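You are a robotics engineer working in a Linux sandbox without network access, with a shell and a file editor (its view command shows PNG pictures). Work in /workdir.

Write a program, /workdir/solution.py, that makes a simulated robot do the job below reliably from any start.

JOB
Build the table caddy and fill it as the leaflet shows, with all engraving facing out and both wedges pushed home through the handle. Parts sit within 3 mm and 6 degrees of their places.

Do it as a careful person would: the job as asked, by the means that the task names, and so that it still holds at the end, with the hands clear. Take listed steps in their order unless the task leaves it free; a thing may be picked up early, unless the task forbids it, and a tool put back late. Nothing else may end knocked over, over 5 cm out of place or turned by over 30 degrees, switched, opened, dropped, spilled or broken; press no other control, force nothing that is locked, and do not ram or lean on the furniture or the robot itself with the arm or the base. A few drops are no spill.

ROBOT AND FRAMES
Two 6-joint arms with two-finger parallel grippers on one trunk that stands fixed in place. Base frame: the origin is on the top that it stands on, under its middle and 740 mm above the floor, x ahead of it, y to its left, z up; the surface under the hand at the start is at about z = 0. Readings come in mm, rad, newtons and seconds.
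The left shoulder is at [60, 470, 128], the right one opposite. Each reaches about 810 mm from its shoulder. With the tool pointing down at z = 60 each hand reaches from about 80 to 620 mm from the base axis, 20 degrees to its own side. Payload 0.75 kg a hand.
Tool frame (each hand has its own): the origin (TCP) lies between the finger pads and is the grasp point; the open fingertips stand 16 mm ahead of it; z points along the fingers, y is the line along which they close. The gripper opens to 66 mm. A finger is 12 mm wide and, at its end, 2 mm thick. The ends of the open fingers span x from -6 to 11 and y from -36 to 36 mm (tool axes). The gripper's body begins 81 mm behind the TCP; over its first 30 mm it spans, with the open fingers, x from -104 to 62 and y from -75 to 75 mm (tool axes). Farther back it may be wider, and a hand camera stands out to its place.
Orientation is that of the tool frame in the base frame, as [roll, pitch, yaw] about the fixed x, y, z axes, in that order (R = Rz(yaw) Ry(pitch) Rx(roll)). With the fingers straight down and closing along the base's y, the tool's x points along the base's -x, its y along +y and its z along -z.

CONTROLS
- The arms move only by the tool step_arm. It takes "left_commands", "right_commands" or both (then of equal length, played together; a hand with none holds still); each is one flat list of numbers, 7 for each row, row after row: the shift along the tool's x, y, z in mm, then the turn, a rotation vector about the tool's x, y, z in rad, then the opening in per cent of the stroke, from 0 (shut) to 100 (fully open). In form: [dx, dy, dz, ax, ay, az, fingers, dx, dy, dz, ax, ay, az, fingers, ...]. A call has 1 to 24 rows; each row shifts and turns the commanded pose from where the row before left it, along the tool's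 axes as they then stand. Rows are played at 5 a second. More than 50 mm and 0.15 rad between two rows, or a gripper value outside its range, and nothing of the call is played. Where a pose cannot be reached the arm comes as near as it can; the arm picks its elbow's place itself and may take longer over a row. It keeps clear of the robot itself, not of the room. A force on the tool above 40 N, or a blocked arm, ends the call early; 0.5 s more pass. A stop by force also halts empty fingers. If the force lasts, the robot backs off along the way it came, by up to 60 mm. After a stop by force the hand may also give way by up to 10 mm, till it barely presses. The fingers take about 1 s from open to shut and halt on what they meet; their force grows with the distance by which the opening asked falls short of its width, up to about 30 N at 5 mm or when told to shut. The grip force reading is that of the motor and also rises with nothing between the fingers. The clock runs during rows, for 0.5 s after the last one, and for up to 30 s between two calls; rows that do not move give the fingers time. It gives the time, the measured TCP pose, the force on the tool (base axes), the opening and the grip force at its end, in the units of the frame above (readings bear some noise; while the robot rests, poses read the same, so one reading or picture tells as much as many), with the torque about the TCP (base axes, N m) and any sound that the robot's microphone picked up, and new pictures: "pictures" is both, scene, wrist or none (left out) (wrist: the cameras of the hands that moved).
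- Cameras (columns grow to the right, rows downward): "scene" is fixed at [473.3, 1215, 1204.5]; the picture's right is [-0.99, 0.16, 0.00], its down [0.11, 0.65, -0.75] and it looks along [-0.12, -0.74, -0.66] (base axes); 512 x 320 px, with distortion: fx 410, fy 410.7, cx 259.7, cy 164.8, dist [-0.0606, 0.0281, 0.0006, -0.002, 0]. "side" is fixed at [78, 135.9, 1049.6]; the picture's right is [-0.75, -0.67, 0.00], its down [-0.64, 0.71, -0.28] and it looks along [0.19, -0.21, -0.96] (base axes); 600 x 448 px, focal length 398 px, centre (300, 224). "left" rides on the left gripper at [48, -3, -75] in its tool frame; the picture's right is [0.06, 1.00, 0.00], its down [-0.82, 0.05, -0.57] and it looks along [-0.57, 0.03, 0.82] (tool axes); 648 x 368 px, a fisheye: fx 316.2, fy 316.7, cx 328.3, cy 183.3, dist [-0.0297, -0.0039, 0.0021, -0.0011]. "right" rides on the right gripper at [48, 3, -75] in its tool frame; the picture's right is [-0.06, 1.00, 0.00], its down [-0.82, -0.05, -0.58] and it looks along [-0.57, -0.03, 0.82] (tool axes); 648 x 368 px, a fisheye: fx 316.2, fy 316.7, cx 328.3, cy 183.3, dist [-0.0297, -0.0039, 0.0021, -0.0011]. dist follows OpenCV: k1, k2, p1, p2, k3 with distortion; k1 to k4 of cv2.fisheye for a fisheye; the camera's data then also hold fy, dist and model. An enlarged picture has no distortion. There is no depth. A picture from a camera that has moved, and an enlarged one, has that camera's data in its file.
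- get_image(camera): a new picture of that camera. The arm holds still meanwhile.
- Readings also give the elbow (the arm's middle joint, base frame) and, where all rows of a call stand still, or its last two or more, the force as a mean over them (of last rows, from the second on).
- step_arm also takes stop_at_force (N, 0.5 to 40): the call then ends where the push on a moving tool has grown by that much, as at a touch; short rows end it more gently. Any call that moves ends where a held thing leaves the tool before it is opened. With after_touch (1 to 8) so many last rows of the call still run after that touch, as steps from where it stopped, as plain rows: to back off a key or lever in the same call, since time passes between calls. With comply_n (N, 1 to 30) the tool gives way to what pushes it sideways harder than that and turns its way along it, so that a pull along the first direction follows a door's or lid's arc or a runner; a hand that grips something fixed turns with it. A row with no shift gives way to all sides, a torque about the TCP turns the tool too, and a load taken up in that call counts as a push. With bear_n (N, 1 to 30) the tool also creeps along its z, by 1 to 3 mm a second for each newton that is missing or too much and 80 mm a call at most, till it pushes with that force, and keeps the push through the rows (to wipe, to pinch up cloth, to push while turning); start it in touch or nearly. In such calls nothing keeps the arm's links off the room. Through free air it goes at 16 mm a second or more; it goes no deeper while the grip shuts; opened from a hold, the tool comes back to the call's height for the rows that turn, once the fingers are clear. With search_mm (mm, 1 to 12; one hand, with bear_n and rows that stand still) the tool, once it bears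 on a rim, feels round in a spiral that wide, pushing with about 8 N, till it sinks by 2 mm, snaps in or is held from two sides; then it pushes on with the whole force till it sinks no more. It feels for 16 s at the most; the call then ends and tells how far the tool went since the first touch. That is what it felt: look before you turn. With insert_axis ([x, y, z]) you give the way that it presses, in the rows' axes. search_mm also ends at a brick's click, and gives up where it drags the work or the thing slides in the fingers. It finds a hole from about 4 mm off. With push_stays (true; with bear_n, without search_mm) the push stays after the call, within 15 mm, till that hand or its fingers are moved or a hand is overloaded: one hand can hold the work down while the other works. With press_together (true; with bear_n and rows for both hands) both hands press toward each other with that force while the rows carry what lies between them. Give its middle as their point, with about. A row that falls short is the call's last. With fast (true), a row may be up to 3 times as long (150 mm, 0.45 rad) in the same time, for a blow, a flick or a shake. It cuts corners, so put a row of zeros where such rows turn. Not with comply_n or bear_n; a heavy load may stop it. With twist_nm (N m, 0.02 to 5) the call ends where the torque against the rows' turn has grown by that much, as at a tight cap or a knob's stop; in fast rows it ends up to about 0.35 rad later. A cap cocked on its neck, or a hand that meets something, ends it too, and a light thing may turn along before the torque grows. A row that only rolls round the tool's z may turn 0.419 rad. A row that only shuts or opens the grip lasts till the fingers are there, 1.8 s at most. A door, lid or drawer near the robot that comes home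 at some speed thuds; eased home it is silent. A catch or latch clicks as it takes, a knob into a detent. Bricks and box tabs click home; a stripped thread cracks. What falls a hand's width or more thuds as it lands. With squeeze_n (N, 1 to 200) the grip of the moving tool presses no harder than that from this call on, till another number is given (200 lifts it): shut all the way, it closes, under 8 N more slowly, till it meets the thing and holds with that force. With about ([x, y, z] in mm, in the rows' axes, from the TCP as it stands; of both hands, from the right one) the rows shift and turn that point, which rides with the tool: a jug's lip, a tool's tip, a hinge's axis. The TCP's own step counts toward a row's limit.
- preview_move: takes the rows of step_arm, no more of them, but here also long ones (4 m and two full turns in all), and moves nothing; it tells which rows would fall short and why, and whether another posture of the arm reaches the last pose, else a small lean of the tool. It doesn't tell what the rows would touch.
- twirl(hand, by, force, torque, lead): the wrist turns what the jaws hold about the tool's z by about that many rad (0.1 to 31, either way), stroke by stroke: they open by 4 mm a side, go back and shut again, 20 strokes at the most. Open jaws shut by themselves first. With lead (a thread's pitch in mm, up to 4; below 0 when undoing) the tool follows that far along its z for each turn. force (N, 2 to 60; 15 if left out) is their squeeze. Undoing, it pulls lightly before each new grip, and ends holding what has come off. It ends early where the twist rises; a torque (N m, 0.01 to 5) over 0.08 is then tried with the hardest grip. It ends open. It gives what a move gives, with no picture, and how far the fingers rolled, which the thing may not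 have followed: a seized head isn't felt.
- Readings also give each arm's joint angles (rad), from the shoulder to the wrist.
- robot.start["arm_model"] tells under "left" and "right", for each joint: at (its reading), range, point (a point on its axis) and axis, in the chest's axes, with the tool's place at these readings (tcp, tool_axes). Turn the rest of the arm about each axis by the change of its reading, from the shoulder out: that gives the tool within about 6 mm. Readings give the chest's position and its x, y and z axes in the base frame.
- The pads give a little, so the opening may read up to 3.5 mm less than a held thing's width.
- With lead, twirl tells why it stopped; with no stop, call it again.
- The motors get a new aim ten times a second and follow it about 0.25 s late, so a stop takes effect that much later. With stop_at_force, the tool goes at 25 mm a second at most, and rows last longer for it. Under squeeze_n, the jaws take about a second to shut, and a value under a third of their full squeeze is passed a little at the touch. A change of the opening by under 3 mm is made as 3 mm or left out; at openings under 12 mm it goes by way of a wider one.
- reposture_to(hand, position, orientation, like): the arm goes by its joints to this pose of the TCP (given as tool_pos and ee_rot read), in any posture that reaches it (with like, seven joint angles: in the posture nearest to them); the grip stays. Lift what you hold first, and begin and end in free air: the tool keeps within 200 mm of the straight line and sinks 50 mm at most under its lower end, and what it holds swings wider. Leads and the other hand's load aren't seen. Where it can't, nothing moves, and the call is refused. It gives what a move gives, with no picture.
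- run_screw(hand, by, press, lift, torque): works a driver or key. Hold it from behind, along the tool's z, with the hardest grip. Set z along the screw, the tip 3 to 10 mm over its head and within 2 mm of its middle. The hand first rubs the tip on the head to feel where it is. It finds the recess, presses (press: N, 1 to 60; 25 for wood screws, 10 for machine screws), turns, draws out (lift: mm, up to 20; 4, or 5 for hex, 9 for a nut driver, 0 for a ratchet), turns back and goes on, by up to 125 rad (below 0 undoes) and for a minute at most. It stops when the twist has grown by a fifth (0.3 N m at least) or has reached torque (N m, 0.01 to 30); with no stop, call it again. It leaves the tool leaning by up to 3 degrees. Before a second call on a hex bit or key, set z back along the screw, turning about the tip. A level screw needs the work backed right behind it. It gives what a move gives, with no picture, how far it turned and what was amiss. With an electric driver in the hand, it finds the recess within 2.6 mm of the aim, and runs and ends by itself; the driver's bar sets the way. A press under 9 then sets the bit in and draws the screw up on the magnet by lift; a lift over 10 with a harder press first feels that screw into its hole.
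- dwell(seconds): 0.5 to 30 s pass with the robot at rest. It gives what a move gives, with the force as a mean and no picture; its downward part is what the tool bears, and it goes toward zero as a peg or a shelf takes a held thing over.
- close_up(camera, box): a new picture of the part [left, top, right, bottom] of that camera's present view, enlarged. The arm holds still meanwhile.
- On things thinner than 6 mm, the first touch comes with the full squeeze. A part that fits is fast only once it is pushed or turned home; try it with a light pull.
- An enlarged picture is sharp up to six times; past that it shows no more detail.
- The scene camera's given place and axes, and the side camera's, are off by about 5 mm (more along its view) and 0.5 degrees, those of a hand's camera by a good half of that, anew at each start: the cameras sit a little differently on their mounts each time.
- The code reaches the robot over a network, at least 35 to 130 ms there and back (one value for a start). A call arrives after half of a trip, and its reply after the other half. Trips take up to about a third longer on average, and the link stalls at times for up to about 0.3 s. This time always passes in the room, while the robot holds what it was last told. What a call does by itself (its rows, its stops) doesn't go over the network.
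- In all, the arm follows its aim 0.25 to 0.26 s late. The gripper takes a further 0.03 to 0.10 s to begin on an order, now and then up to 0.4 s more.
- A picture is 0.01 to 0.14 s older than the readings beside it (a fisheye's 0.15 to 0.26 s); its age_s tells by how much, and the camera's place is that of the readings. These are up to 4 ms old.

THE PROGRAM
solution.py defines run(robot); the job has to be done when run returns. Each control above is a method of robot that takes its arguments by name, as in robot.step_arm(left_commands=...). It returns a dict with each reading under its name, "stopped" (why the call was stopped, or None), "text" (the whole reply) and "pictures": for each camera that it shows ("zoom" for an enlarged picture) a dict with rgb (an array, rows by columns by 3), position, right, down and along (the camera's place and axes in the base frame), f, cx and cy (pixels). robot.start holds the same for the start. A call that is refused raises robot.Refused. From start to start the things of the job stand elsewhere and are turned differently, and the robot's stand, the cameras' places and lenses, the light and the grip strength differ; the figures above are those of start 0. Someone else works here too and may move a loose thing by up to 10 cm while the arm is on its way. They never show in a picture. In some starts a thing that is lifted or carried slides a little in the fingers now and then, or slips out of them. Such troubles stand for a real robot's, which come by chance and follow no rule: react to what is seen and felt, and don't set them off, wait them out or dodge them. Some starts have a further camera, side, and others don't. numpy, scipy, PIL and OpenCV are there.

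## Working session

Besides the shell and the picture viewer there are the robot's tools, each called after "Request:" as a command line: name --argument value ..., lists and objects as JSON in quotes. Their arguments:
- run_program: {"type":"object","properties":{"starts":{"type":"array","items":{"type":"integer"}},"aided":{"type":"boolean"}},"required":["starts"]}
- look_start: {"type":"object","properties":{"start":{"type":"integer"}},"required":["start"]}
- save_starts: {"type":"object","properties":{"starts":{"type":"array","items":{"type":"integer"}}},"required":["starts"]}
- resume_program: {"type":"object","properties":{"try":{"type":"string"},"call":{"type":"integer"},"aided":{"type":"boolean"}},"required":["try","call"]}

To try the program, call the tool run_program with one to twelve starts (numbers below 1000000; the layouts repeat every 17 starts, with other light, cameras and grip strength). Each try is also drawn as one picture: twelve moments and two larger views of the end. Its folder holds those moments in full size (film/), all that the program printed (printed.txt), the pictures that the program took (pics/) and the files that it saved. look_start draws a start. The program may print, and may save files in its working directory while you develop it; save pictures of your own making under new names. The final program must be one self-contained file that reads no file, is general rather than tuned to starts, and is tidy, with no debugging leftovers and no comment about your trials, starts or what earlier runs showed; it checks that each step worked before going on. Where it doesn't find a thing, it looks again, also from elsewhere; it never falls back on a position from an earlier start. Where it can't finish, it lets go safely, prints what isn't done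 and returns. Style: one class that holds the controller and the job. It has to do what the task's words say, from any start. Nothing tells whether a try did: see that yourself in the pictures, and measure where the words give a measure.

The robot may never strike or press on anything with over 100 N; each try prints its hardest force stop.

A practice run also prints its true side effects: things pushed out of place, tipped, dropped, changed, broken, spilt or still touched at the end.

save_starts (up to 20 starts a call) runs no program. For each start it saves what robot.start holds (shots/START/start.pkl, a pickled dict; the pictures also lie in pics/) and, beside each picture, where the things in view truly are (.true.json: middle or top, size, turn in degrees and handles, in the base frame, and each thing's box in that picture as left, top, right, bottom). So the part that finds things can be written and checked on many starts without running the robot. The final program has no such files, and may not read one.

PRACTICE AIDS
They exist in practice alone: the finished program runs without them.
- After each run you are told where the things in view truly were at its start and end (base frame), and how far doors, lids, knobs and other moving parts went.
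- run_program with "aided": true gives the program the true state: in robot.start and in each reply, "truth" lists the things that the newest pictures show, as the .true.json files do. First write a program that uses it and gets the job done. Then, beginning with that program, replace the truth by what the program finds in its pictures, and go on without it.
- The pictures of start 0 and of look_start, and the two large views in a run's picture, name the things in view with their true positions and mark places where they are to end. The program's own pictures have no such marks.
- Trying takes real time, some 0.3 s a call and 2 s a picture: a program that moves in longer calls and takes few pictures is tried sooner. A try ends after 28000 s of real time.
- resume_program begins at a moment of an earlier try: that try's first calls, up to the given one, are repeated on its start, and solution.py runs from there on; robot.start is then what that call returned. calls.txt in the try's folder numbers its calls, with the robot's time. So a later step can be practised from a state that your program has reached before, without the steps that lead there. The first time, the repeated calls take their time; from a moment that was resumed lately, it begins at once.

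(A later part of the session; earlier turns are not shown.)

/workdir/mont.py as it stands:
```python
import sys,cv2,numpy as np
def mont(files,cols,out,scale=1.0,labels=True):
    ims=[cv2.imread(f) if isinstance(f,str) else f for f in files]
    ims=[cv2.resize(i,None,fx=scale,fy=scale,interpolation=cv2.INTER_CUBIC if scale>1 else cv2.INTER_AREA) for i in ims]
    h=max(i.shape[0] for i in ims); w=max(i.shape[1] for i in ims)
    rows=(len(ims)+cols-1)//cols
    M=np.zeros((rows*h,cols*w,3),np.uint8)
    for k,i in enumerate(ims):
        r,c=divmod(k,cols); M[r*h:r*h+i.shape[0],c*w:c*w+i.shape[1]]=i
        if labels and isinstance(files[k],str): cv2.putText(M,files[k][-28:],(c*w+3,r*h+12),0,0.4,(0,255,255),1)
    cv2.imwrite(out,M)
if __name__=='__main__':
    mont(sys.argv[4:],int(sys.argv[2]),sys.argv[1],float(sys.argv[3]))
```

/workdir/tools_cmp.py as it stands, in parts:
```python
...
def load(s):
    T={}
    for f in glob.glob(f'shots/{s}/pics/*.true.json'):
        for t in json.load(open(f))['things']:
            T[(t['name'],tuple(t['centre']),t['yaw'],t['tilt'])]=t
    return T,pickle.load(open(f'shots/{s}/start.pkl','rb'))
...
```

View /workdir/v/a.png

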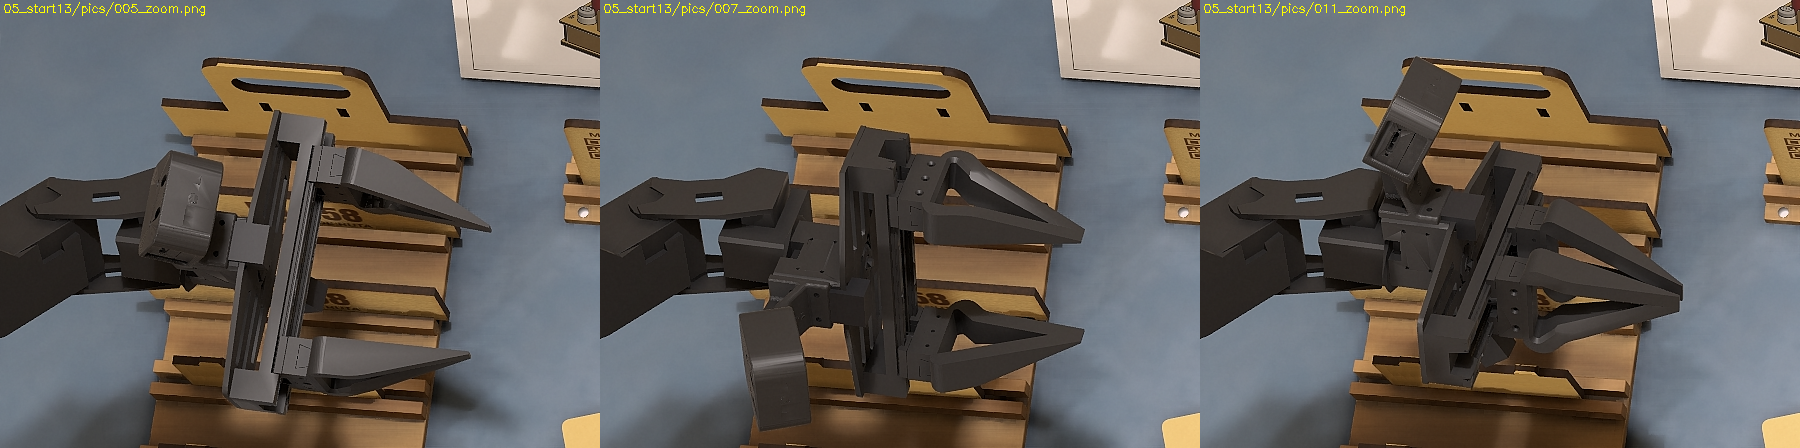

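```bash
cd /workdir; cat > kin.py <<'E'
import numpy as np
from scipy.spatial.transform import Rotation as Rot
def rot(v): return Rot.from_rotvec(v).as_matrix()
def rotvec(R): return Rot.from_matrix(R).as_rotvec()
def pose(R=None,p=(0,0,0)):
    T=np.eye(4); T[:3,3]=p
    if R is not None: T[:3,:3]=R
    return T
def inv(T): return pose(T[:3,:3].T,-T[:3,:3].T@T[:3,3])
J6=[0,1,3,4,5,6]
class Arm:
    def __init__(s,start,h):
        m=start['arm_model'][h]; C=pose(np.array(start['chest axes']).T,start['chest position'])
        s.q0=np.array(m['at'])[J6]; s.range=np.array(m['range'])[J6]
        s.pt=np.array(m['point'])[J6]@C[:3,:3].T+C[:3,3]; s.ax=np.array(m['axis'])[J6]@C[:3,:3].T
        s.ax/=np.linalg.norm(s.ax,axis=1)[:,None]
        s.T0=C@pose(Rot.from_matrix(np.array(m['tool_axes']).T).as_matrix(),m['tcp'])
    def fk(s,q,jac=False):
        T=np.eye(4); ax=[];pt=[]
        for a,p,d in zip(s.ax,s.pt,q-s.q0):
            ax.append(T[:3,:3]@a); pt.append(T[:3,:3]@p+T[:3,3])
            R=rot(a*d); T=T@pose(R,p-R@p)
        T=T@s.T0
        if not jac: return T
        ax=np.array(ax);pt=np.array(pt)
        return T,np.vstack([np.cross(ax,T[:3,3]-pt).T,ax.T])
    def ik(s,T,q):
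        q=np.array(q,float)
        for i in range(60):
            A,J=s.fk(q,True); e=np.r_[T[:3,3]-A[:3,3],200*rotvec(T[:3,:3]@A[:3,:3].T)]
            if np.abs(e).max()<1e-3: break
            J[3:]*=200; d=np.linalg.solve(J.T@J+np.eye(6)*4,J.T@e)
            q+=d*min(1,0.3/np.abs(d).max())
        return q,np.abs(e).max()
E
python3 - <<'E'
import pickle
from kin import *
np.set_printoptions(precision=3,suppress=True,linewidth=150)
st=pickle.load(open('shots/13/start.pkl','rb'))
L=pickle.load(open('runs/005_start13/log.pkl','rb'))
A=Arm(st,'left')
for p in L[:12]:
    s=p['state']; q=np.array(s['left_joint angles'])[J6]; T=A.fk(q)
    print(q,T[:3,3]-s['left_tool_pos'],np.degrees(rotvec(T[:3,:3]@Rot.from_euler('xyz',s['left_ee_rot']).as_matrix().T)))
print(A.fk(np.zeros(6),True)); print(A.range)
E
```

```text
[ 0.611 -0.127  2.147  1.88   1.031 -2.119] [ 0.195  0.37  -0.947] [0.013 0.051 0.119]
[ 0.611 -0.122  2.147  1.874  1.03  -3.058] [-0.076  0.455 -0.378] [ 0.054 -0.023  0.027]
[ 0.611 -0.122  2.147  1.871  1.033 -1.497] [ 0.151  0.454 -0.355] [-0.01   0.027  0.034]
[ 0.447  0.557  1.072  0.305  2.063 -1.049] [ 0.009  0.522 -0.296] [-0.016  0.003  0.039]
[ 0.48   0.461  1.414  0.295  1.784 -1.101] [-0.052  0.264 -0.213] [ 0.021 -0.02  -0.026]
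[ 0.48   0.461  1.414  0.295  1.784 -1.101] [-0.252  0.364 -0.313] [ 0.021 -0.02  -0.026]
[ 0.435  0.623  0.84   0.33   2.194 -1.005] [-0.024  0.097 -0.897] [0.069 0.05  0.043]
[ 0.225  0.19   2.086  1.744  1.403 -1.691] [0.072 0.441 0.184] [-0.049 -0.028  0.021]
[ 0.225  0.188  2.093  1.752  1.401 -3.054] [ 0.155  0.724 -0.398] [ 0.086 -0.012  0.128]
[ 0.218  0.494  1.733  0.372  1.669 -1.344] [-0.365  0.426  0.079] [-0.075  0.05   0.081]
[ 0.208  0.457  1.782  0.386  1.606 -1.361] [0.278 0.059 0.057] [-0.021 -0.014  0.075]
[ 0.208  0.457  1.78   0.38   1.628 -1.363] [ 0.225 -0.072 -0.304] [ 0.022 -0.116 -0.022]
(array([[  1.   ,   0.   ,  -0.001, 119.124],
       [ -0.   ,   1.   ,   0.   , 470.287],
       [  0.001,  -0.   ,   1.   , 927.599],
       [  0.   ,   0.   ,   0.   ,   1.   ]]), array([[  0.063, 799.799, 499.787,  -0.004, 199.755,   0.055],
       [-59.312,   0.346,   0.216,   0.25 ,   0.073,   0.139],
       [  0.   , -59.312,   0.206,  -0.   ,   0.176,  -0.   ],
       [  0.   ,  -0.   ,  -0.   ,  -0.   ,  -0.   ,   0.   ],
       [  0.   ,   1.   ,   1.   ,  -0.   ,   1.   ,  -0.   ],
       [ -1.   ,   0.   ,   0.   ,  -1.   ,  -0.   ,  -1.   ]]))
[[-3.054  3.054]
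 [-1.815  1.222]
 [ 0.035  3.107]
 [-3.054  3.054]
 [-1.833  2.199]
 [-3.054  3.054]]
```

```bash
cd /workdir
cat > xlib.py <<'E'
import numpy as np, cv2, pickle, time
from kin import *
DOWN=np.diag([-1.,1,-1])
def rz(d): return Rot.from_euler('z',d,degrees=True).as_matrix()
def ry(d): return Rot.from_euler('y',d,degrees=True).as_matrix()
def rx(d): return Rot.from_euler('x',d,degrees=True).as_matrix()
np.set_printoptions(precision=2,suppress=True,linewidth=170)
class X:
    def __init__(s,robot):
        s.r=robot; s.st=robot.start; s.log=[]; H=('left','right')
        s.arm={h:Arm(s.st,h) for h in H}
        s.cmd={h:s.pose(h) for h in H}
        s.q={h:s.arm[h].ik(s.cmd[h],s.joints(h))[0] for h in H}
        s.op={h:100 if s.st[h+'_opening']>60 else 0 for h in H}; s.quiet=False
    def joints(s,h): return np.array(s.st[h+'_joint angles'])[J6]
    def pose(s,h): return pose(Rot.from_euler('xyz',s.st[h+'_ee_rot']).as_matrix(),s.st[h+'_tool_pos'])
    def play(s,h,Ts,hold=0,**kw):
        rows=[];A=s.cmd[h];q=s.q[h]
        for T in Ts:
            q,e=s.arm[h].ik(T,q); r=s.arm[h].range
            if e>0.1 or (q<r[:,0]).any() or (q>r[:,1]).any(): raise RuntimeError(f'unreachable {h} {T} {q} {e}')
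            D=inv(A)@T; rows.append([*D[:3,3],*rotvec(D[:3,:3]),s.op[h]]); A=T
        rows+=[[0]*6+[s.op[h]]]*hold
        s.cmd[h]=A; s.q[h]=q
        for i in range(0,len(rows),24):
            s.st=s.r.step_arm(**{h+'_commands':[float(x) for r in rows[i:i+24] for x in r]},**kw)
            if 'short' in s.st['text']: print(s.st['text'][:400])
            if s.st['stopped']:
                print('STOPPED',s.st['stopped']); s.cmd[h]=s.pose(h); s.q[h]=s.joints(h); break
    def go(s,h,p=None,R=None,op=None,v=40,hold=0,**kw):
        T0=s.cmd[h]; p0,R0=T0[:3,3],T0[:3,:3]
        p=p0 if p is None else np.array(p,float)
        if R is None: R=R0
        if op is not None: s.op[h]=op
        rv=rotvec(R0.T@R)
        n=int(max(np.linalg.norm(p-p0)/v,np.linalg.norm(rv)/0.12))+1
        s.play(h,[pose(R0@rot(rv*i/n),p0+(p-p0)*i/n) for i in range(1,n+1)],hold,**kw)
        Q=s.pose(h)
        if not s.quiet: print(h,'cmd',p,'err',Q[:3,3]-p,np.degrees(rotvec(Q[:3,:3]@R.T)),'F',s.st[h+'_wrist_force'],'op',s.st[h+'_opening'],s.st[h+'_gripper_force'],'t',s.st['time'])
        return s.st
    def shot(s,cam,tag,box=None):
        r=s.r.get_image(camera=cam) if box is None else s.r.close_up(camera=cam,box=[float(b) for b in box])
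        p=dict(r['pictures'][cam if box is None else 'zoom']); p['tag']=tag; p['cam']=cam; p['box']=box
        p['state']={k:v for k,v in s.st.items() if k not in('pictures','text')}
        p['cmd']=dict(s.cmd); p['qcmd']=dict(s.q)
        p['truth']=r.get('truth')
        s.log.append(p); return p
    def save(s): pickle.dump(s.log,open('log.pkl','wb'))
E
cat > solution.py <<'E'
import sys,os
sys.path.insert(0,'/workdir')
from xlib import *
def proj(p,P):
    d=np.array(P)-p['position']; return np.array([d@p['right'],d@p['down']])/(d@p['along'])*p['f']+[p['cx'],p['cy']]
def run(robot):
  x=X(robot); side=robot.start['pictures']['side']
  try:
    def sz(tag,P,w):
        c=proj(side,P); x.shot('side',tag,[c[0]-w/2,c[1]-w*.373,c[0]+w/2,c[1]+w*.373])
    x.go('right',[300,-450,330],DOWN)
    G=rz(-90)@DOWN
    P=np.array([200,-30,330.]); d=P-side['position']; d/=np.linalg.norm(d)
    z=np.array([0,-1,0.]); z-=d*(d@z); z/=np.linalg.norm(z)
    H=np.array([d,np.cross(z,d),z]).T
    V=H@rz(-90)
    x.go('left',[300,150,300],G)
    x.go('left',P+60*z,H,hold=2); sz('grip_open',P,130)
    x.go('left',P+60*z,V,hold=2); sz('grip_side',P,130)
    x.go('left',P+60*z,V,op=12,hold=5);x.go('left',P+60*z,H,hold=2); sz('grip_shut',P,130)
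    x.go('left',[330,150,330],G)
    for k,(tag,px,py,pz) in enumerate((('handle',460,245,143),('long',405,245,67),('end',295,225,70),('plaque',445,50,120),('wedge',445,-92,48))):
        x.go('left',[px,py,pz+110],G,op=55)
        x.shot('left',tag+'_above')
        x.go('left',[px,py,pz],G,v=15)
        x.shot('left',tag+'_at')
        x.go('left',[px,py,pz],G,op=0,hold=6)
        x.shot('left',tag+'_shut')
        x.go('left',[px,py,pz+100],G,v=15)
        x.go('left',[330,150,330],G)
        x.shot('left',tag+'_held')
        o=[70,30,30,50,20][k]
        x.go('left',P-o*z,H,hold=2); sz(tag+'_edge',P,100)
        x.go('left',P-o*z,V,hold=2); sz(tag+'_face',P,130 if k<2 else 100)
        # close look with the right hand
        c=x.pose('left')@[0,0,[130,55,60,108,35][k],1]
        x.go('right',c[:3]+[0,-130,60],rz(90)@DOWN@ry(-20),op=100,hold=2)
        x.shot('right',tag+'_r')
        x.go('right',[300,-450,330],DOWN)
        x.go('left',P-o*z,H)
        x.go('left',[330,150,330],G)
        x.go('left',[200+k*80,520,250],G)
        x.go('left',[200+k*80,520,pz+5],G,op=0)
        x.go('left',op=100,hold=5)
        x.go('left',[200+k*80,520,280],G,op=100)
  finally:
    x.save()
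E
```

```text
(no output)
```

Request:
run_program --starts '[13]'

```text
start 13: the program crashed; ended at 142 s after 76 calls; force stops 0; side effects: none; picture: runs/006_start13/film.png
truly, at the start (base frame, mm): caddy base middle [256.0, -44.0, 5.0], turned 106.0 degrees; caddy end wall middle [240.0, 245.0, 40.0], turned -90.0 degrees; engraved caddy wall middle [350.0, 245.0, 37.0], turned -90.0 degrees; caddy end wall middle [295.0, 245.0, 40.0], turned -90.0 degrees; engraved caddy wall middle [405.0, 245.0, 37.0], turned -90.0 degrees; caddy handle middle [460.0, 245.0, 75.0], turned -90.0 degrees; ketchup bottle middle [459.0, -411.0, 73.0], turned 154.0 degrees; mustard bottle middle [417.0, -564.0, 21.0], turned 146.0 degrees; salt shaker middle [415.0, -329.0, 44.0], turned -177.0 degrees; pepper shaker middle [459.0, -570.0, 44.0], turned -15.0 degrees; toothpick dispenser middle [116.0, -261.0, 44.0], turned -95.0 degrees; caddy deck middle [315.0, -290.0, 23.0], turned -90.0 degrees; caddy wedge middle [445.0, -37.0, 24.0], turned -90.0 degrees; caddy wedge middle [445.0, -102.0, 24.0], turned -90.0 degrees; menu plaque middle [445.0, 50.0, 64.0], turned -90.0 degrees; caddy leaflet middle [613.0, -41.0, 133.0], turned -90.0 degrees
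truly, at the end (base frame, mm): caddy base middle [256.0, -44.0, 5.0], turned 106.0 degrees; caddy end wall middle [240.0, 245.0, 40.0], turned -90.0 degrees; engraved caddy wall middle [350.0, 245.0, 37.0], turned -90.0 degrees; caddy end wall middle [360.0, 538.0, 32.0], turned -94.0 degrees; engraved caddy wall middle [278.0, 526.0, 29.0], turned -94.0 degrees; caddy handle middle [194.0, 530.0, 67.0], turned -92.0 degrees; ketchup bottle middle [459.0, -411.0, 73.0], turned 154.0 degrees; mustard bottle middle [417.0, -564.0, 21.0], turned 146.0 degrees; salt shaker middle [415.0, -329.0, 44.0], turned -177.0 degrees; pepper shaker middle [459.0, -570.0, 44.0], turned -15.0 degrees; toothpick dispenser middle [116.0, -261.0, 44.0], turned -95.0 degrees; caddy deck middle [315.0, -290.0, 23.0], turned -90.0 degrees; caddy wedge middle [445.0, -37.0, 24.0], turned -90.0 degrees; caddy wedge middle [445.0, -102.0, 24.0], turned -90.0 degrees; menu plaque middle [445.0, 50.0, 64.0], turned -90.0 degrees
 F [0.7, -0.1, 2.0] op 36.0 0.0 t 106.2
left cmd [295. 225.  70.] err [-3.4 -2.4  2.9] [-1.04  0.6   0.81] F [-5.2, 2.0, 7.7] op 5.3 32.9 t 108.6
left cmd [295. 225. 170.] err [-1.8 -0.3 -6.6] [-0.    0.78  0.01] F [-0.5, -0.3, -2.8] op 4.3 32.4 t 110.6
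left cmd [330. 150. 330.] err [0.3 3.5 1.5] [-0.57  0.09  0.01] F [-4.7, 5.8, -5.4] op 4.3 32.9 t 112.2
left cmd [199.09  -0.23 333.6 ] err [1.71 2.13 6.4 ] [-0.86 -0.53  0.51] F [0.5, 0.5, 2.4] op 4.3 32.3 t 115.9
left cmd [199.09  -0.23 333.6 ] err [0.91 1.93 1.8 ] [-0.21 -0.63  0.15] F [1.1, -0.2, -0.2] op 4.3 32.5 t 119.7
right cmd [ 202.05 -187.86  388.44] err [-0.45 -2.84 -3.24] [-0.81 -0.19 -0.48] F [-3.1, -4.0, -4.7] op 66.0 0.0 t 123.5
right cmd [ 300. -450.  330.] err [-1.3  0.7  0. ] [ 0.49 -0.23  0.89] F [-2.4, 0.2, -2.1] op 66.0 0.0 t 127.0
left cmd [199.09  -0.23 333.6 ] err [0.21 1.53 1.7 ] [-0.33 -0.03  0.15] F [0.1, 0.3, 0.4] op 4.3 31.9 t 130.4
left cmd [330. 150. 330.] err [-4.2 -0.3  1. ] [-0.8   0.32  0.01] F [-4.3, 6.1, -5.8] op 4.3 32.5 t 133.6
left cmd [360. 520. 250.] err [-3.1  0.5 -2.6] [-1.37 -0.21  0.3 ] F [0.9, 0.1, 2.0] op 4.3 33.2 t 136.2
left cmd [360. 520.  75.] err [-0.1 -1.  -0.2] [-1.49 -0.1   0.59] F [0.5, -0.2, 1.3] op 4.3 33.2 t 137.7
left cmd [360. 520.  75.] err [-0.2 -2.  -2.1] [-1.32 -0.21  0.13] F [1.0, 0.6, 1.4] op 66.0 0.1 t 140.5
left cmd [360. 520. 280.] err [-1.4  0.  -8.9] [-1.77  0.61 -0.23] F [-1.9, -1.6, -2.3] op 66.0 0.1 t 142.3
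Traceback (most recent call last):
  File "solution.py", line 23, in run
    x.go('left',[px,py,pz+110],G,op=55)
    ~~~~^^^^^^^^^^^^^^^^^^^^^^^^^^^^^^^
  File "/workdir/xlib.py", line 37, in go
    s.play(h,[pose(R0@rot(rv*i/n),p0+(p-p0)*i/n) for i in range(1,n+1)],hold,**kw)
    ~~~~~~^^^^^^^^^^^^^^^^^^^^^^^^^^^^^^^^^^^^^^^^^^^^^^^^^^^^^^^^^^^^^^^^^^^^^^^^
  File "/workdir/xlib.py", line 21, in play
    if e>0.1 or (q<r[:,0]).any() or (q>r[:,1]).any(): raise RuntimeError(f'unreachable {h} {T} {q} {e}')
                                                      ^^^^^^^^^^^^^^^^^^^^^^^^^^^^^^^^^^^^^^^^^^^^^^^^^^
RuntimeError: unreachable left [[ -0.     1.    -0.   438.46]
 [  1.     0.     0.    86.15]
 [ -0.     0.    -1.   233.85]
 [  0.     0.     0.     1.  ]] [ 0.79  0.98 -0.04 -0.    2.21 -0.78] 8.784568557568036
```

```bash
cd /workdir; cat > dump.py <<'E'
import pickle,sys,cv2
from mont import mont
L=pickle.load(open(sys.argv[1]+'/log.pkl','rb'))
tags=sys.argv[4:]
if not tags: print([p['tag'] for p in L])
else:
    ims=[]
    for t in tags:
        for p in L:
            if p['tag']==t:
                im=p['rgb'][...,::-1].copy(); cv2.putText(im,t,(3,12),0,0.4,(0,255,255),1); ims.append(im)
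    mont(ims,int(sys.argv[2]),'v/a.png',float(sys.argv[3]))
E
python3 dump.py runs/006_start13 3 1 grip_open grip_side grip_shut handle_face long_face end_face handle_edge long_edge end_edge; cp v/a.png v/b.png;  python3 dump.py runs/006_start13 3 1 handle_above handle_at handle_held long_above long_shut long_held end_above end_shut end_held handle_r long_r end_r
```

```text
(no output)
```

View /workdir/v/b.png

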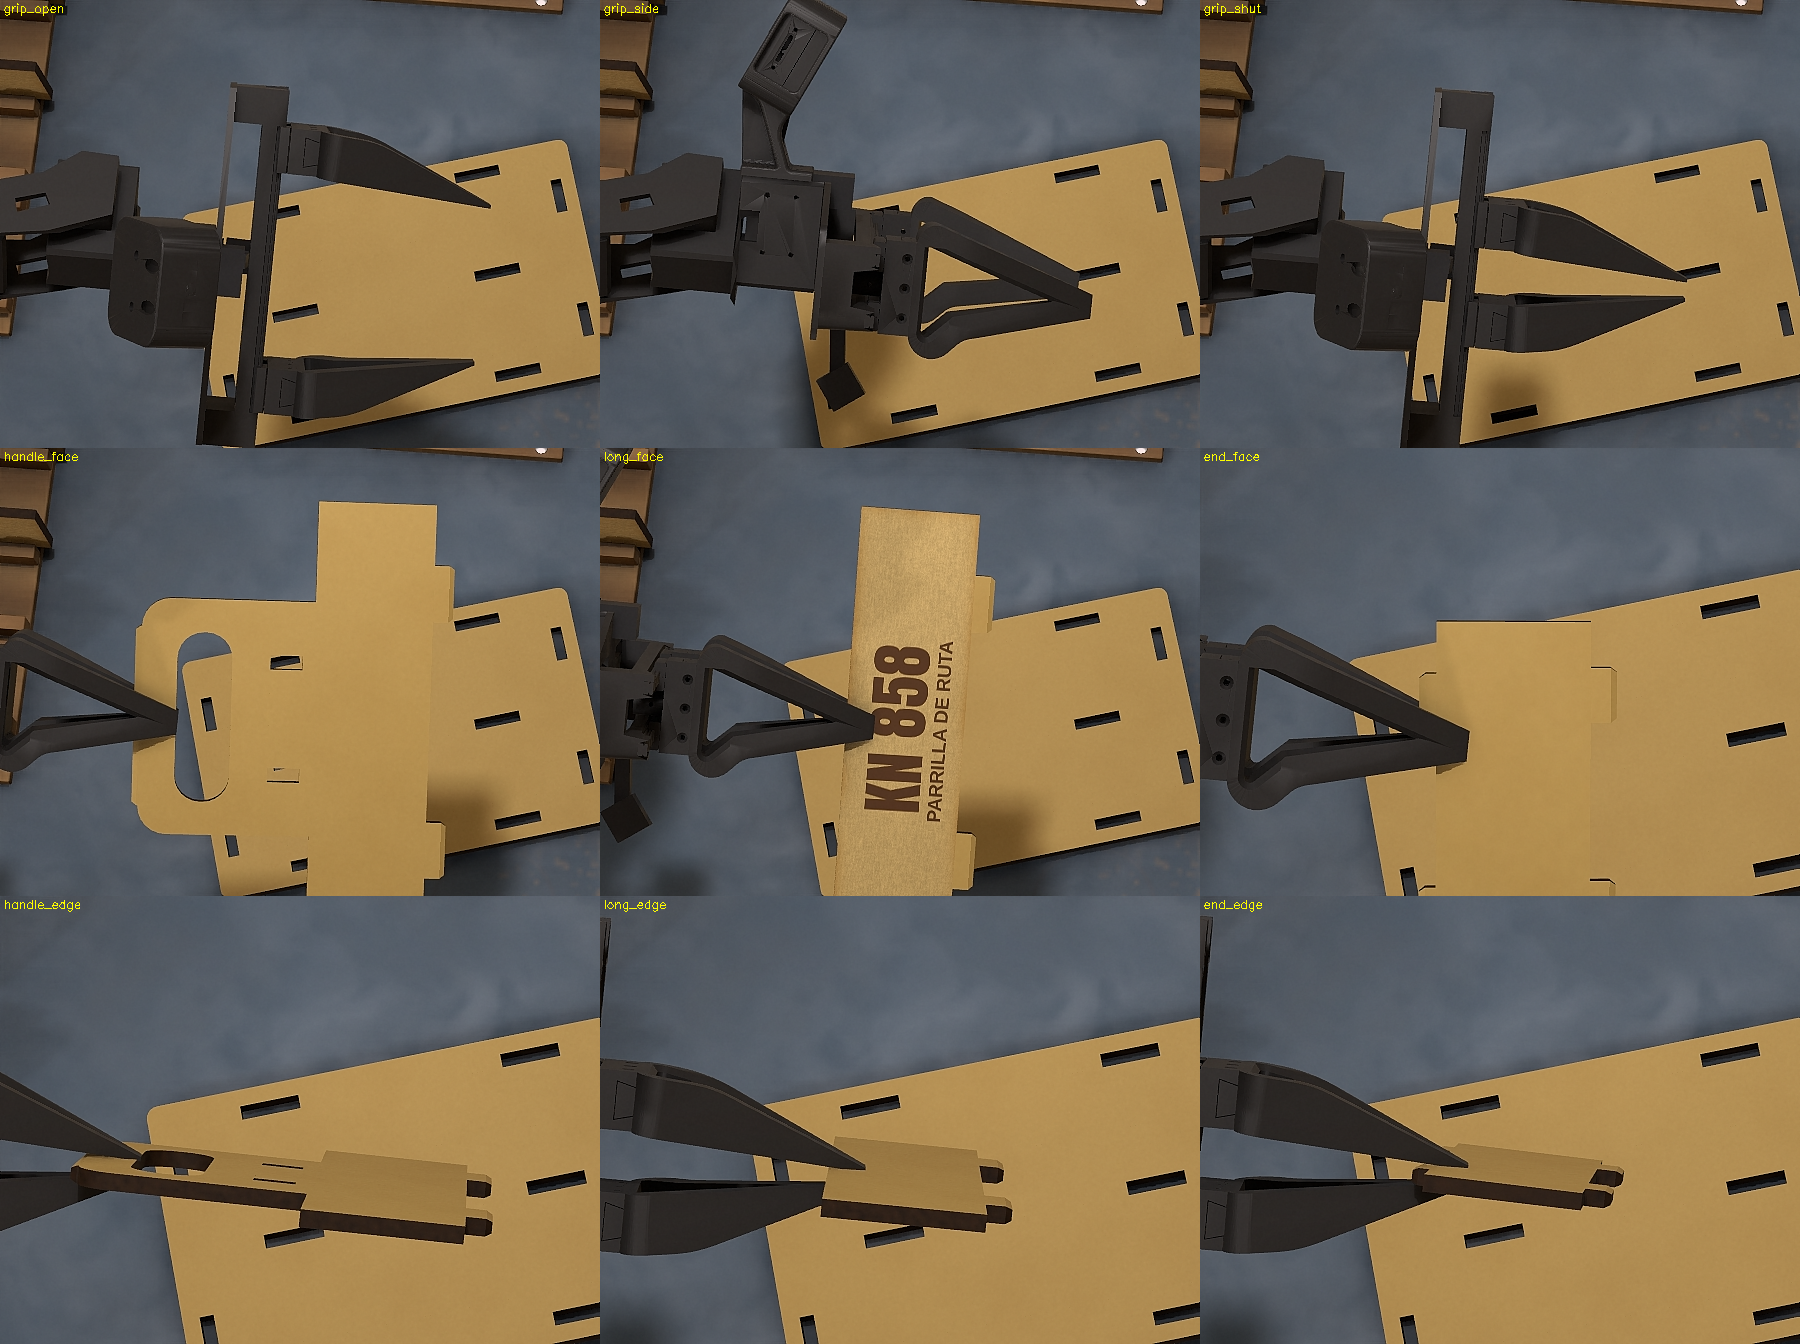

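View /workdir/v/a.png

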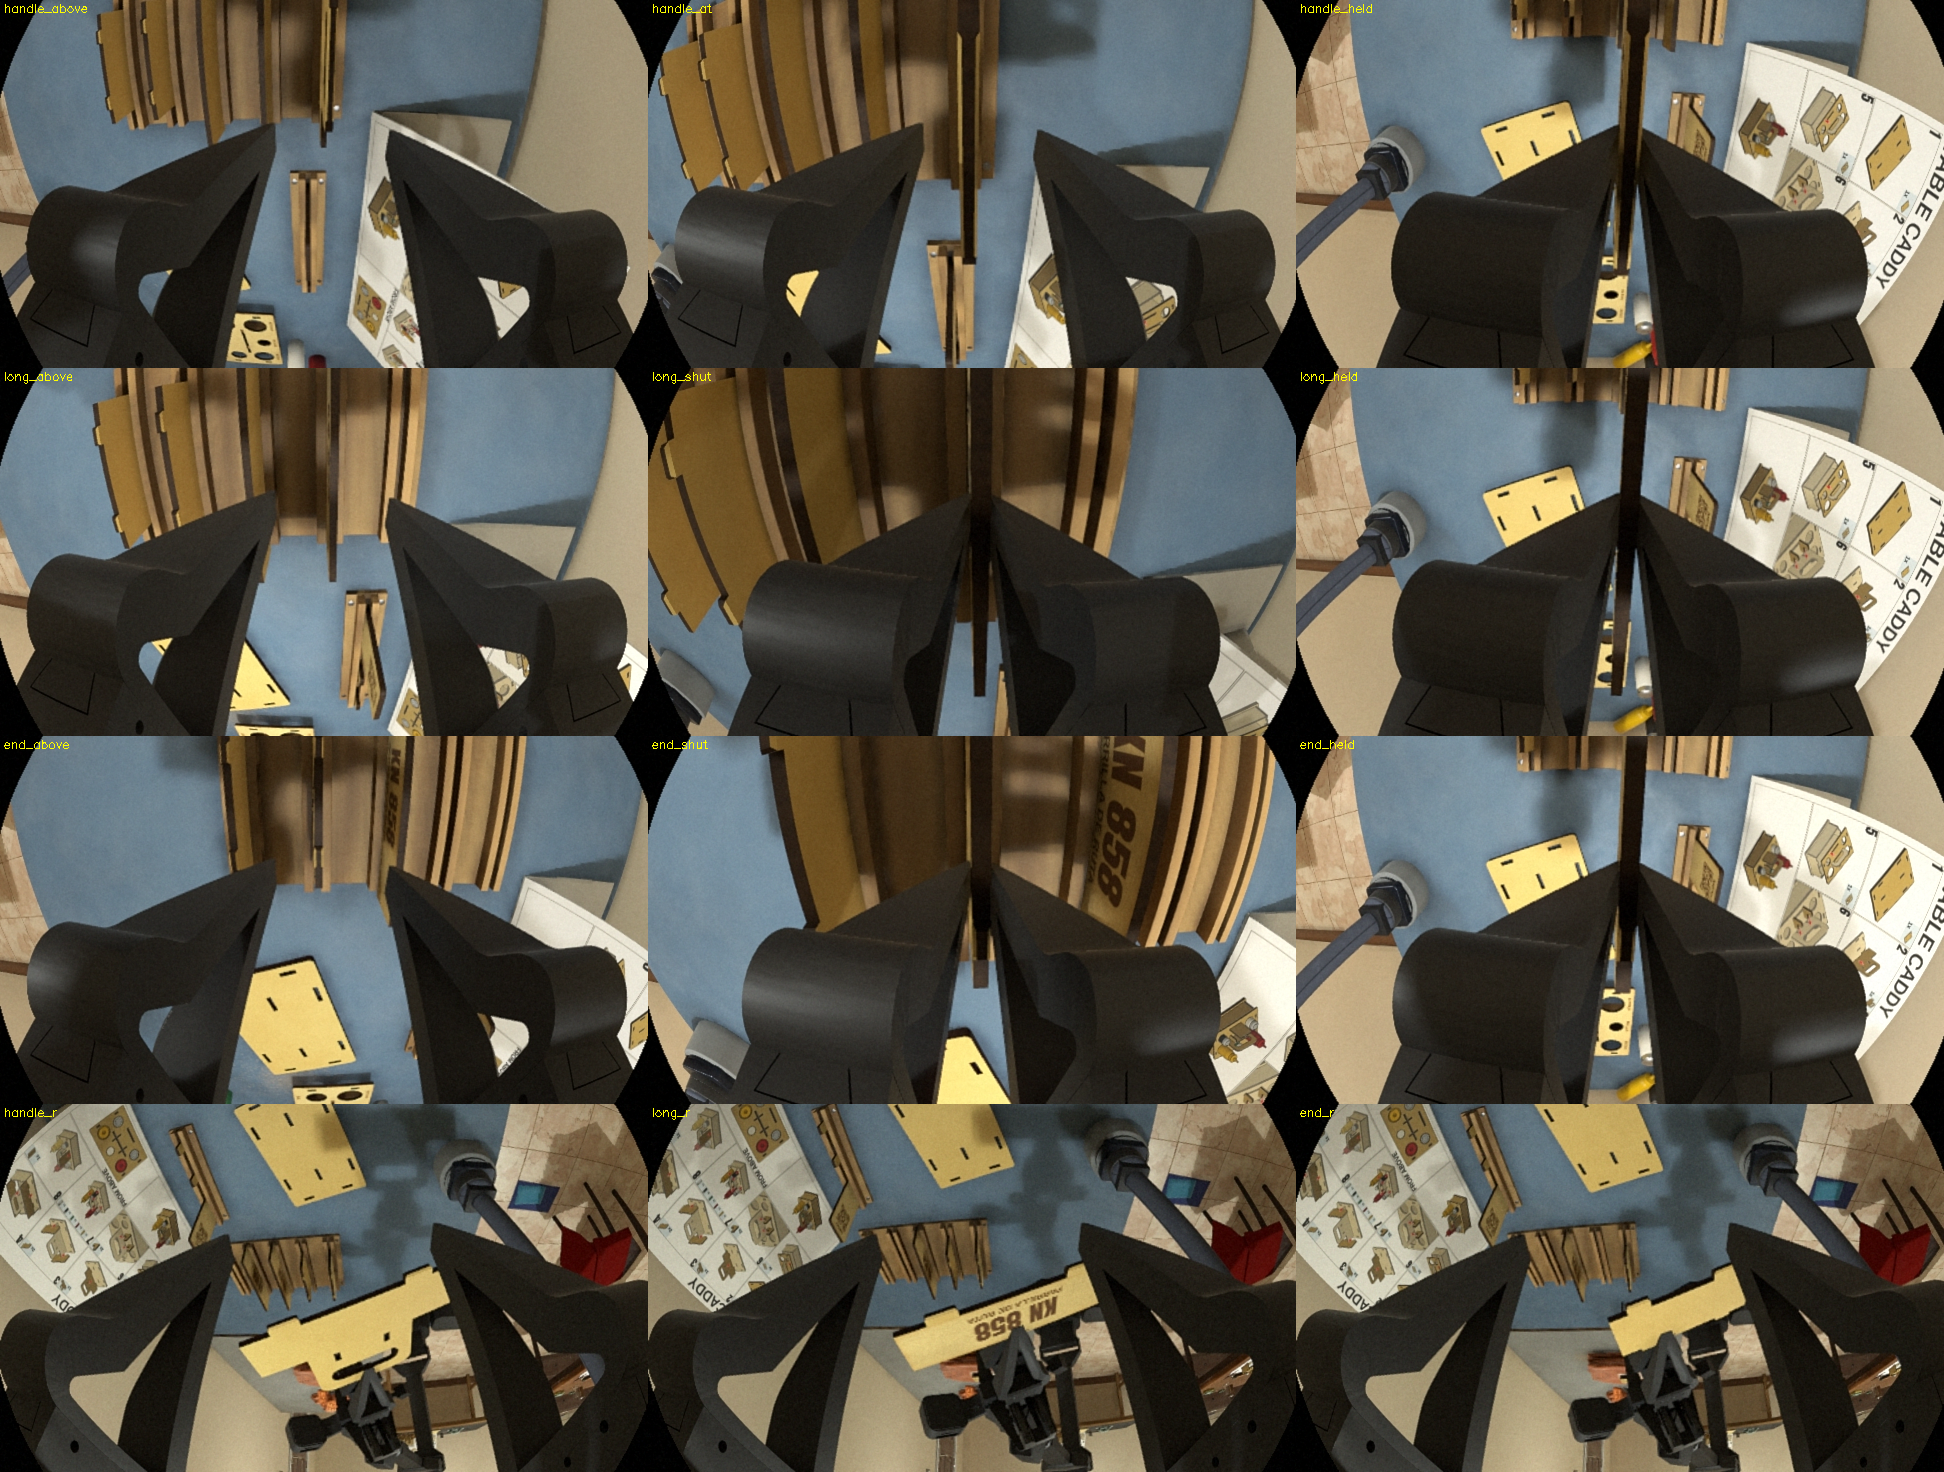

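```bash
cd /workdir
cat > solution.py <<'E'
import sys,os
sys.path.insert(0,'/workdir')
from xlib import *
def proj(p,P):
    d=np.array(P)-p['position']; return np.array([d@p['right'],d@p['down']])/(d@p['along'])*p['f']+[p['cx'],p['cy']]
def run(robot):
  x=X(robot); side=robot.start['pictures']['side']; x.quiet=True
  try:
    def sz(tag,P,w):
        c=proj(side,P); x.shot('side',tag,[c[0]-w/2,c[1]-w*.373,c[0]+w/2,c[1]+w*.373])
    x.go('right',[300,-450,330],DOWN)
    G=rz(-90)@DOWN
    x.go('left',[300,150,300],G)
    for k,(h,tag,px,py,pz,tilt) in enumerate((('left','handle',460,245,143,0),('left','long',405,245,67,0),('left','end',295,245,64,0),('left','plaque',445,50,120,-25),('right','wedge',445,-92,45,0))):
        sg=1 if h=='left' else -1
        P=np.array([130,60,330.]) if sg>0 else np.array([120,-130,330.]); d=P-side['position']; d/=np.linalg.norm(d)
        z=np.array([1,-sg*.5,0.]); z-=d*(d@z); z/=np.linalg.norm(z)
        z=np.array([0,-sg,0.]); z-=d*(d@z); z/=np.linalg.norm(z)
        H=np.array([d,np.cross(z,d),z]).T
        V=H@rz(-90*sg)
        G=rz(-90*sg)@DOWN; Gt=rx(tilt)@G
        x.go(h,[px,py,pz+100],Gt,op=55)
        x.shot(h,tag+'_above')
        x.go(h,[px,py,pz],Gt,v=15)
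        x.shot(h,tag+'_at')
        x.go(h,op=0,hold=6)
        x.shot(h,tag+'_shut')
        x.go(h,[px,py,pz+100],v=15)
        x.go(h,[300,200*sg,300],G)
        x.shot(h,tag+'_held')
        o=[70,30,30,50,20][k]
        x.go(h,P-o*z,H,hold=2); sz(tag+'_edge',P,100)
        x.go(h,P-o*z,V,hold=2); sz(tag+'_face',P,[150,150,100,100,100][k])
        x.go(h,P-o*z,H)
        x.go(h,[300,200*sg,300],G)
        if k<4:
          x.go(h,[200+k*80,520,250],Gt)
          x.go(h,[200+k*80,520,pz],op=0)
          x.go(h,op=100,hold=5)
          x.go(h,[200+k*80,520,280],G,op=100)
    x.go('left',[250,300,300],G@rz(180) if 0 else rz(-90)@DOWN)
    # wedge close to the left camera
    x.go('right',[200,-30,250],rx(60)@rz(90)@DOWN@rz(90),hold=2)
    x.go('left',[235,35,330],rx(-15)@rz(-90)@DOWN,hold=2)
    x.shot('left','wedge_l'); x.shot('left','wedge_lz',[220,0,430,120])
  finally:
    x.save()
E
```

```text
(no output)
```

Request:
run_program --starts '[13]' --aided true

```text
start 13: the program ran to its end; ended at 166 s after 98 calls; force stops 0; side effects: tc wedge1 is still touched; picture: runs/007_start13/film.png
truly, at the start (base frame, mm): caddy base middle [256.0, -44.0, 5.0], turned 106.0 degrees; caddy end wall middle [240.0, 245.0, 40.0], turned -90.0 degrees; engraved caddy wall middle [350.0, 245.0, 37.0], turned -90.0 degrees; caddy end wall middle [295.0, 245.0, 40.0], turned -90.0 degrees; engraved caddy wall middle [405.0, 245.0, 37.0], turned -90.0 degrees; caddy handle middle [460.0, 245.0, 75.0], turned -90.0 degrees; ketchup bottle middle [459.0, -411.0, 73.0], turned 154.0 degrees; mustard bottle middle [417.0, -564.0, 21.0], turned 146.0 degrees; salt shaker middle [415.0, -329.0, 44.0], turned -177.0 degrees; pepper shaker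 middle [459.0, -570.0, 44.0], turned -15.0 degrees; toothpick dispenser middle [116.0, -261.0, 44.0], turned -95.0 degrees; caddy deck middle [315.0, -290.0, 23.0], turned -90.0 degrees; caddy wedge middle [445.0, -37.0, 24.0], turned -90.0 degrees; caddy wedge middle [445.0, -102.0, 24.0], turned -90.0 degrees; menu plaque middle [445.0, 50.0, 64.0], turned -90.0 degrees; caddy leaflet middle [613.0, -41.0, 133.0], turned -90.0 degrees
truly, at the end (base frame, mm): caddy base middle [256.0, -44.0, 5.0], turned 106.0 degrees; caddy end wall middle [240.0, 245.0, 40.0], turned -90.0 degrees; engraved caddy wall middle [350.0, 245.0, 37.0], turned -90.0 degrees; caddy end wall middle [295.0, 251.0, 40.0], turned -90.0 degrees; engraved caddy wall middle [278.0, 526.0, 35.0], turned -95.0 degrees; caddy handle middle [266.0, 522.0, 3.0], turned -94.0 degrees; ketchup bottle middle [459.0, -411.0, 73.0], turned 154.0 degrees; mustard bottle middle [417.0, -564.0, 21.0], turned 146.0 degrees; salt shaker middle [415.0, -329.0, 44.0], turned -177.0 degrees; pepper shaker middle [459.0, -570.0, 44.0], turned -15.0 degrees; toothpick dispenser middle [116.0, -261.0, 44.0], turned -95.0 degrees; caddy deck middle [315.0, -290.0, 23.0], turned -90.0 degrees; caddy wedge middle [445.0, -37.0, 24.0], turned -90.0 degrees; caddy wedge middle [182.0, -4.0, 243.0], turned 180.0 degrees; menu plaque middle [378.0, 533.0, 6.0], turned -94.0 degrees; caddy leaflet middle [613.0, -41.0, 133.0], turned -90.0 degrees
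STOPPED stopped in row 5 (left hand): the held thing left the tool; the commanded pose is now the measured one
STOPPED stopped in row 12 (right hand): the arm was blocked (upper arm on something outside); the commanded pose is now the measured one
STOPPED stopped in row 11 (right hand): the arm was blocked (upper arm on something outside); the commanded pose is now the measured one
STOPPED stopped in row 4 (right hand): the arm was blocked (upper arm on something outside); the commanded pose is now the measured one
```

```bash
cd /workdir; R=$(ls -d runs/* | tail -1); python3 dump.py $R 3 1 handle_face long_face end_face plaque_face wedge_face wedge_edge wedge_above wedge_at wedge_shut plaque_at wedge_l wedge_lz
```

```text
(no output)
```

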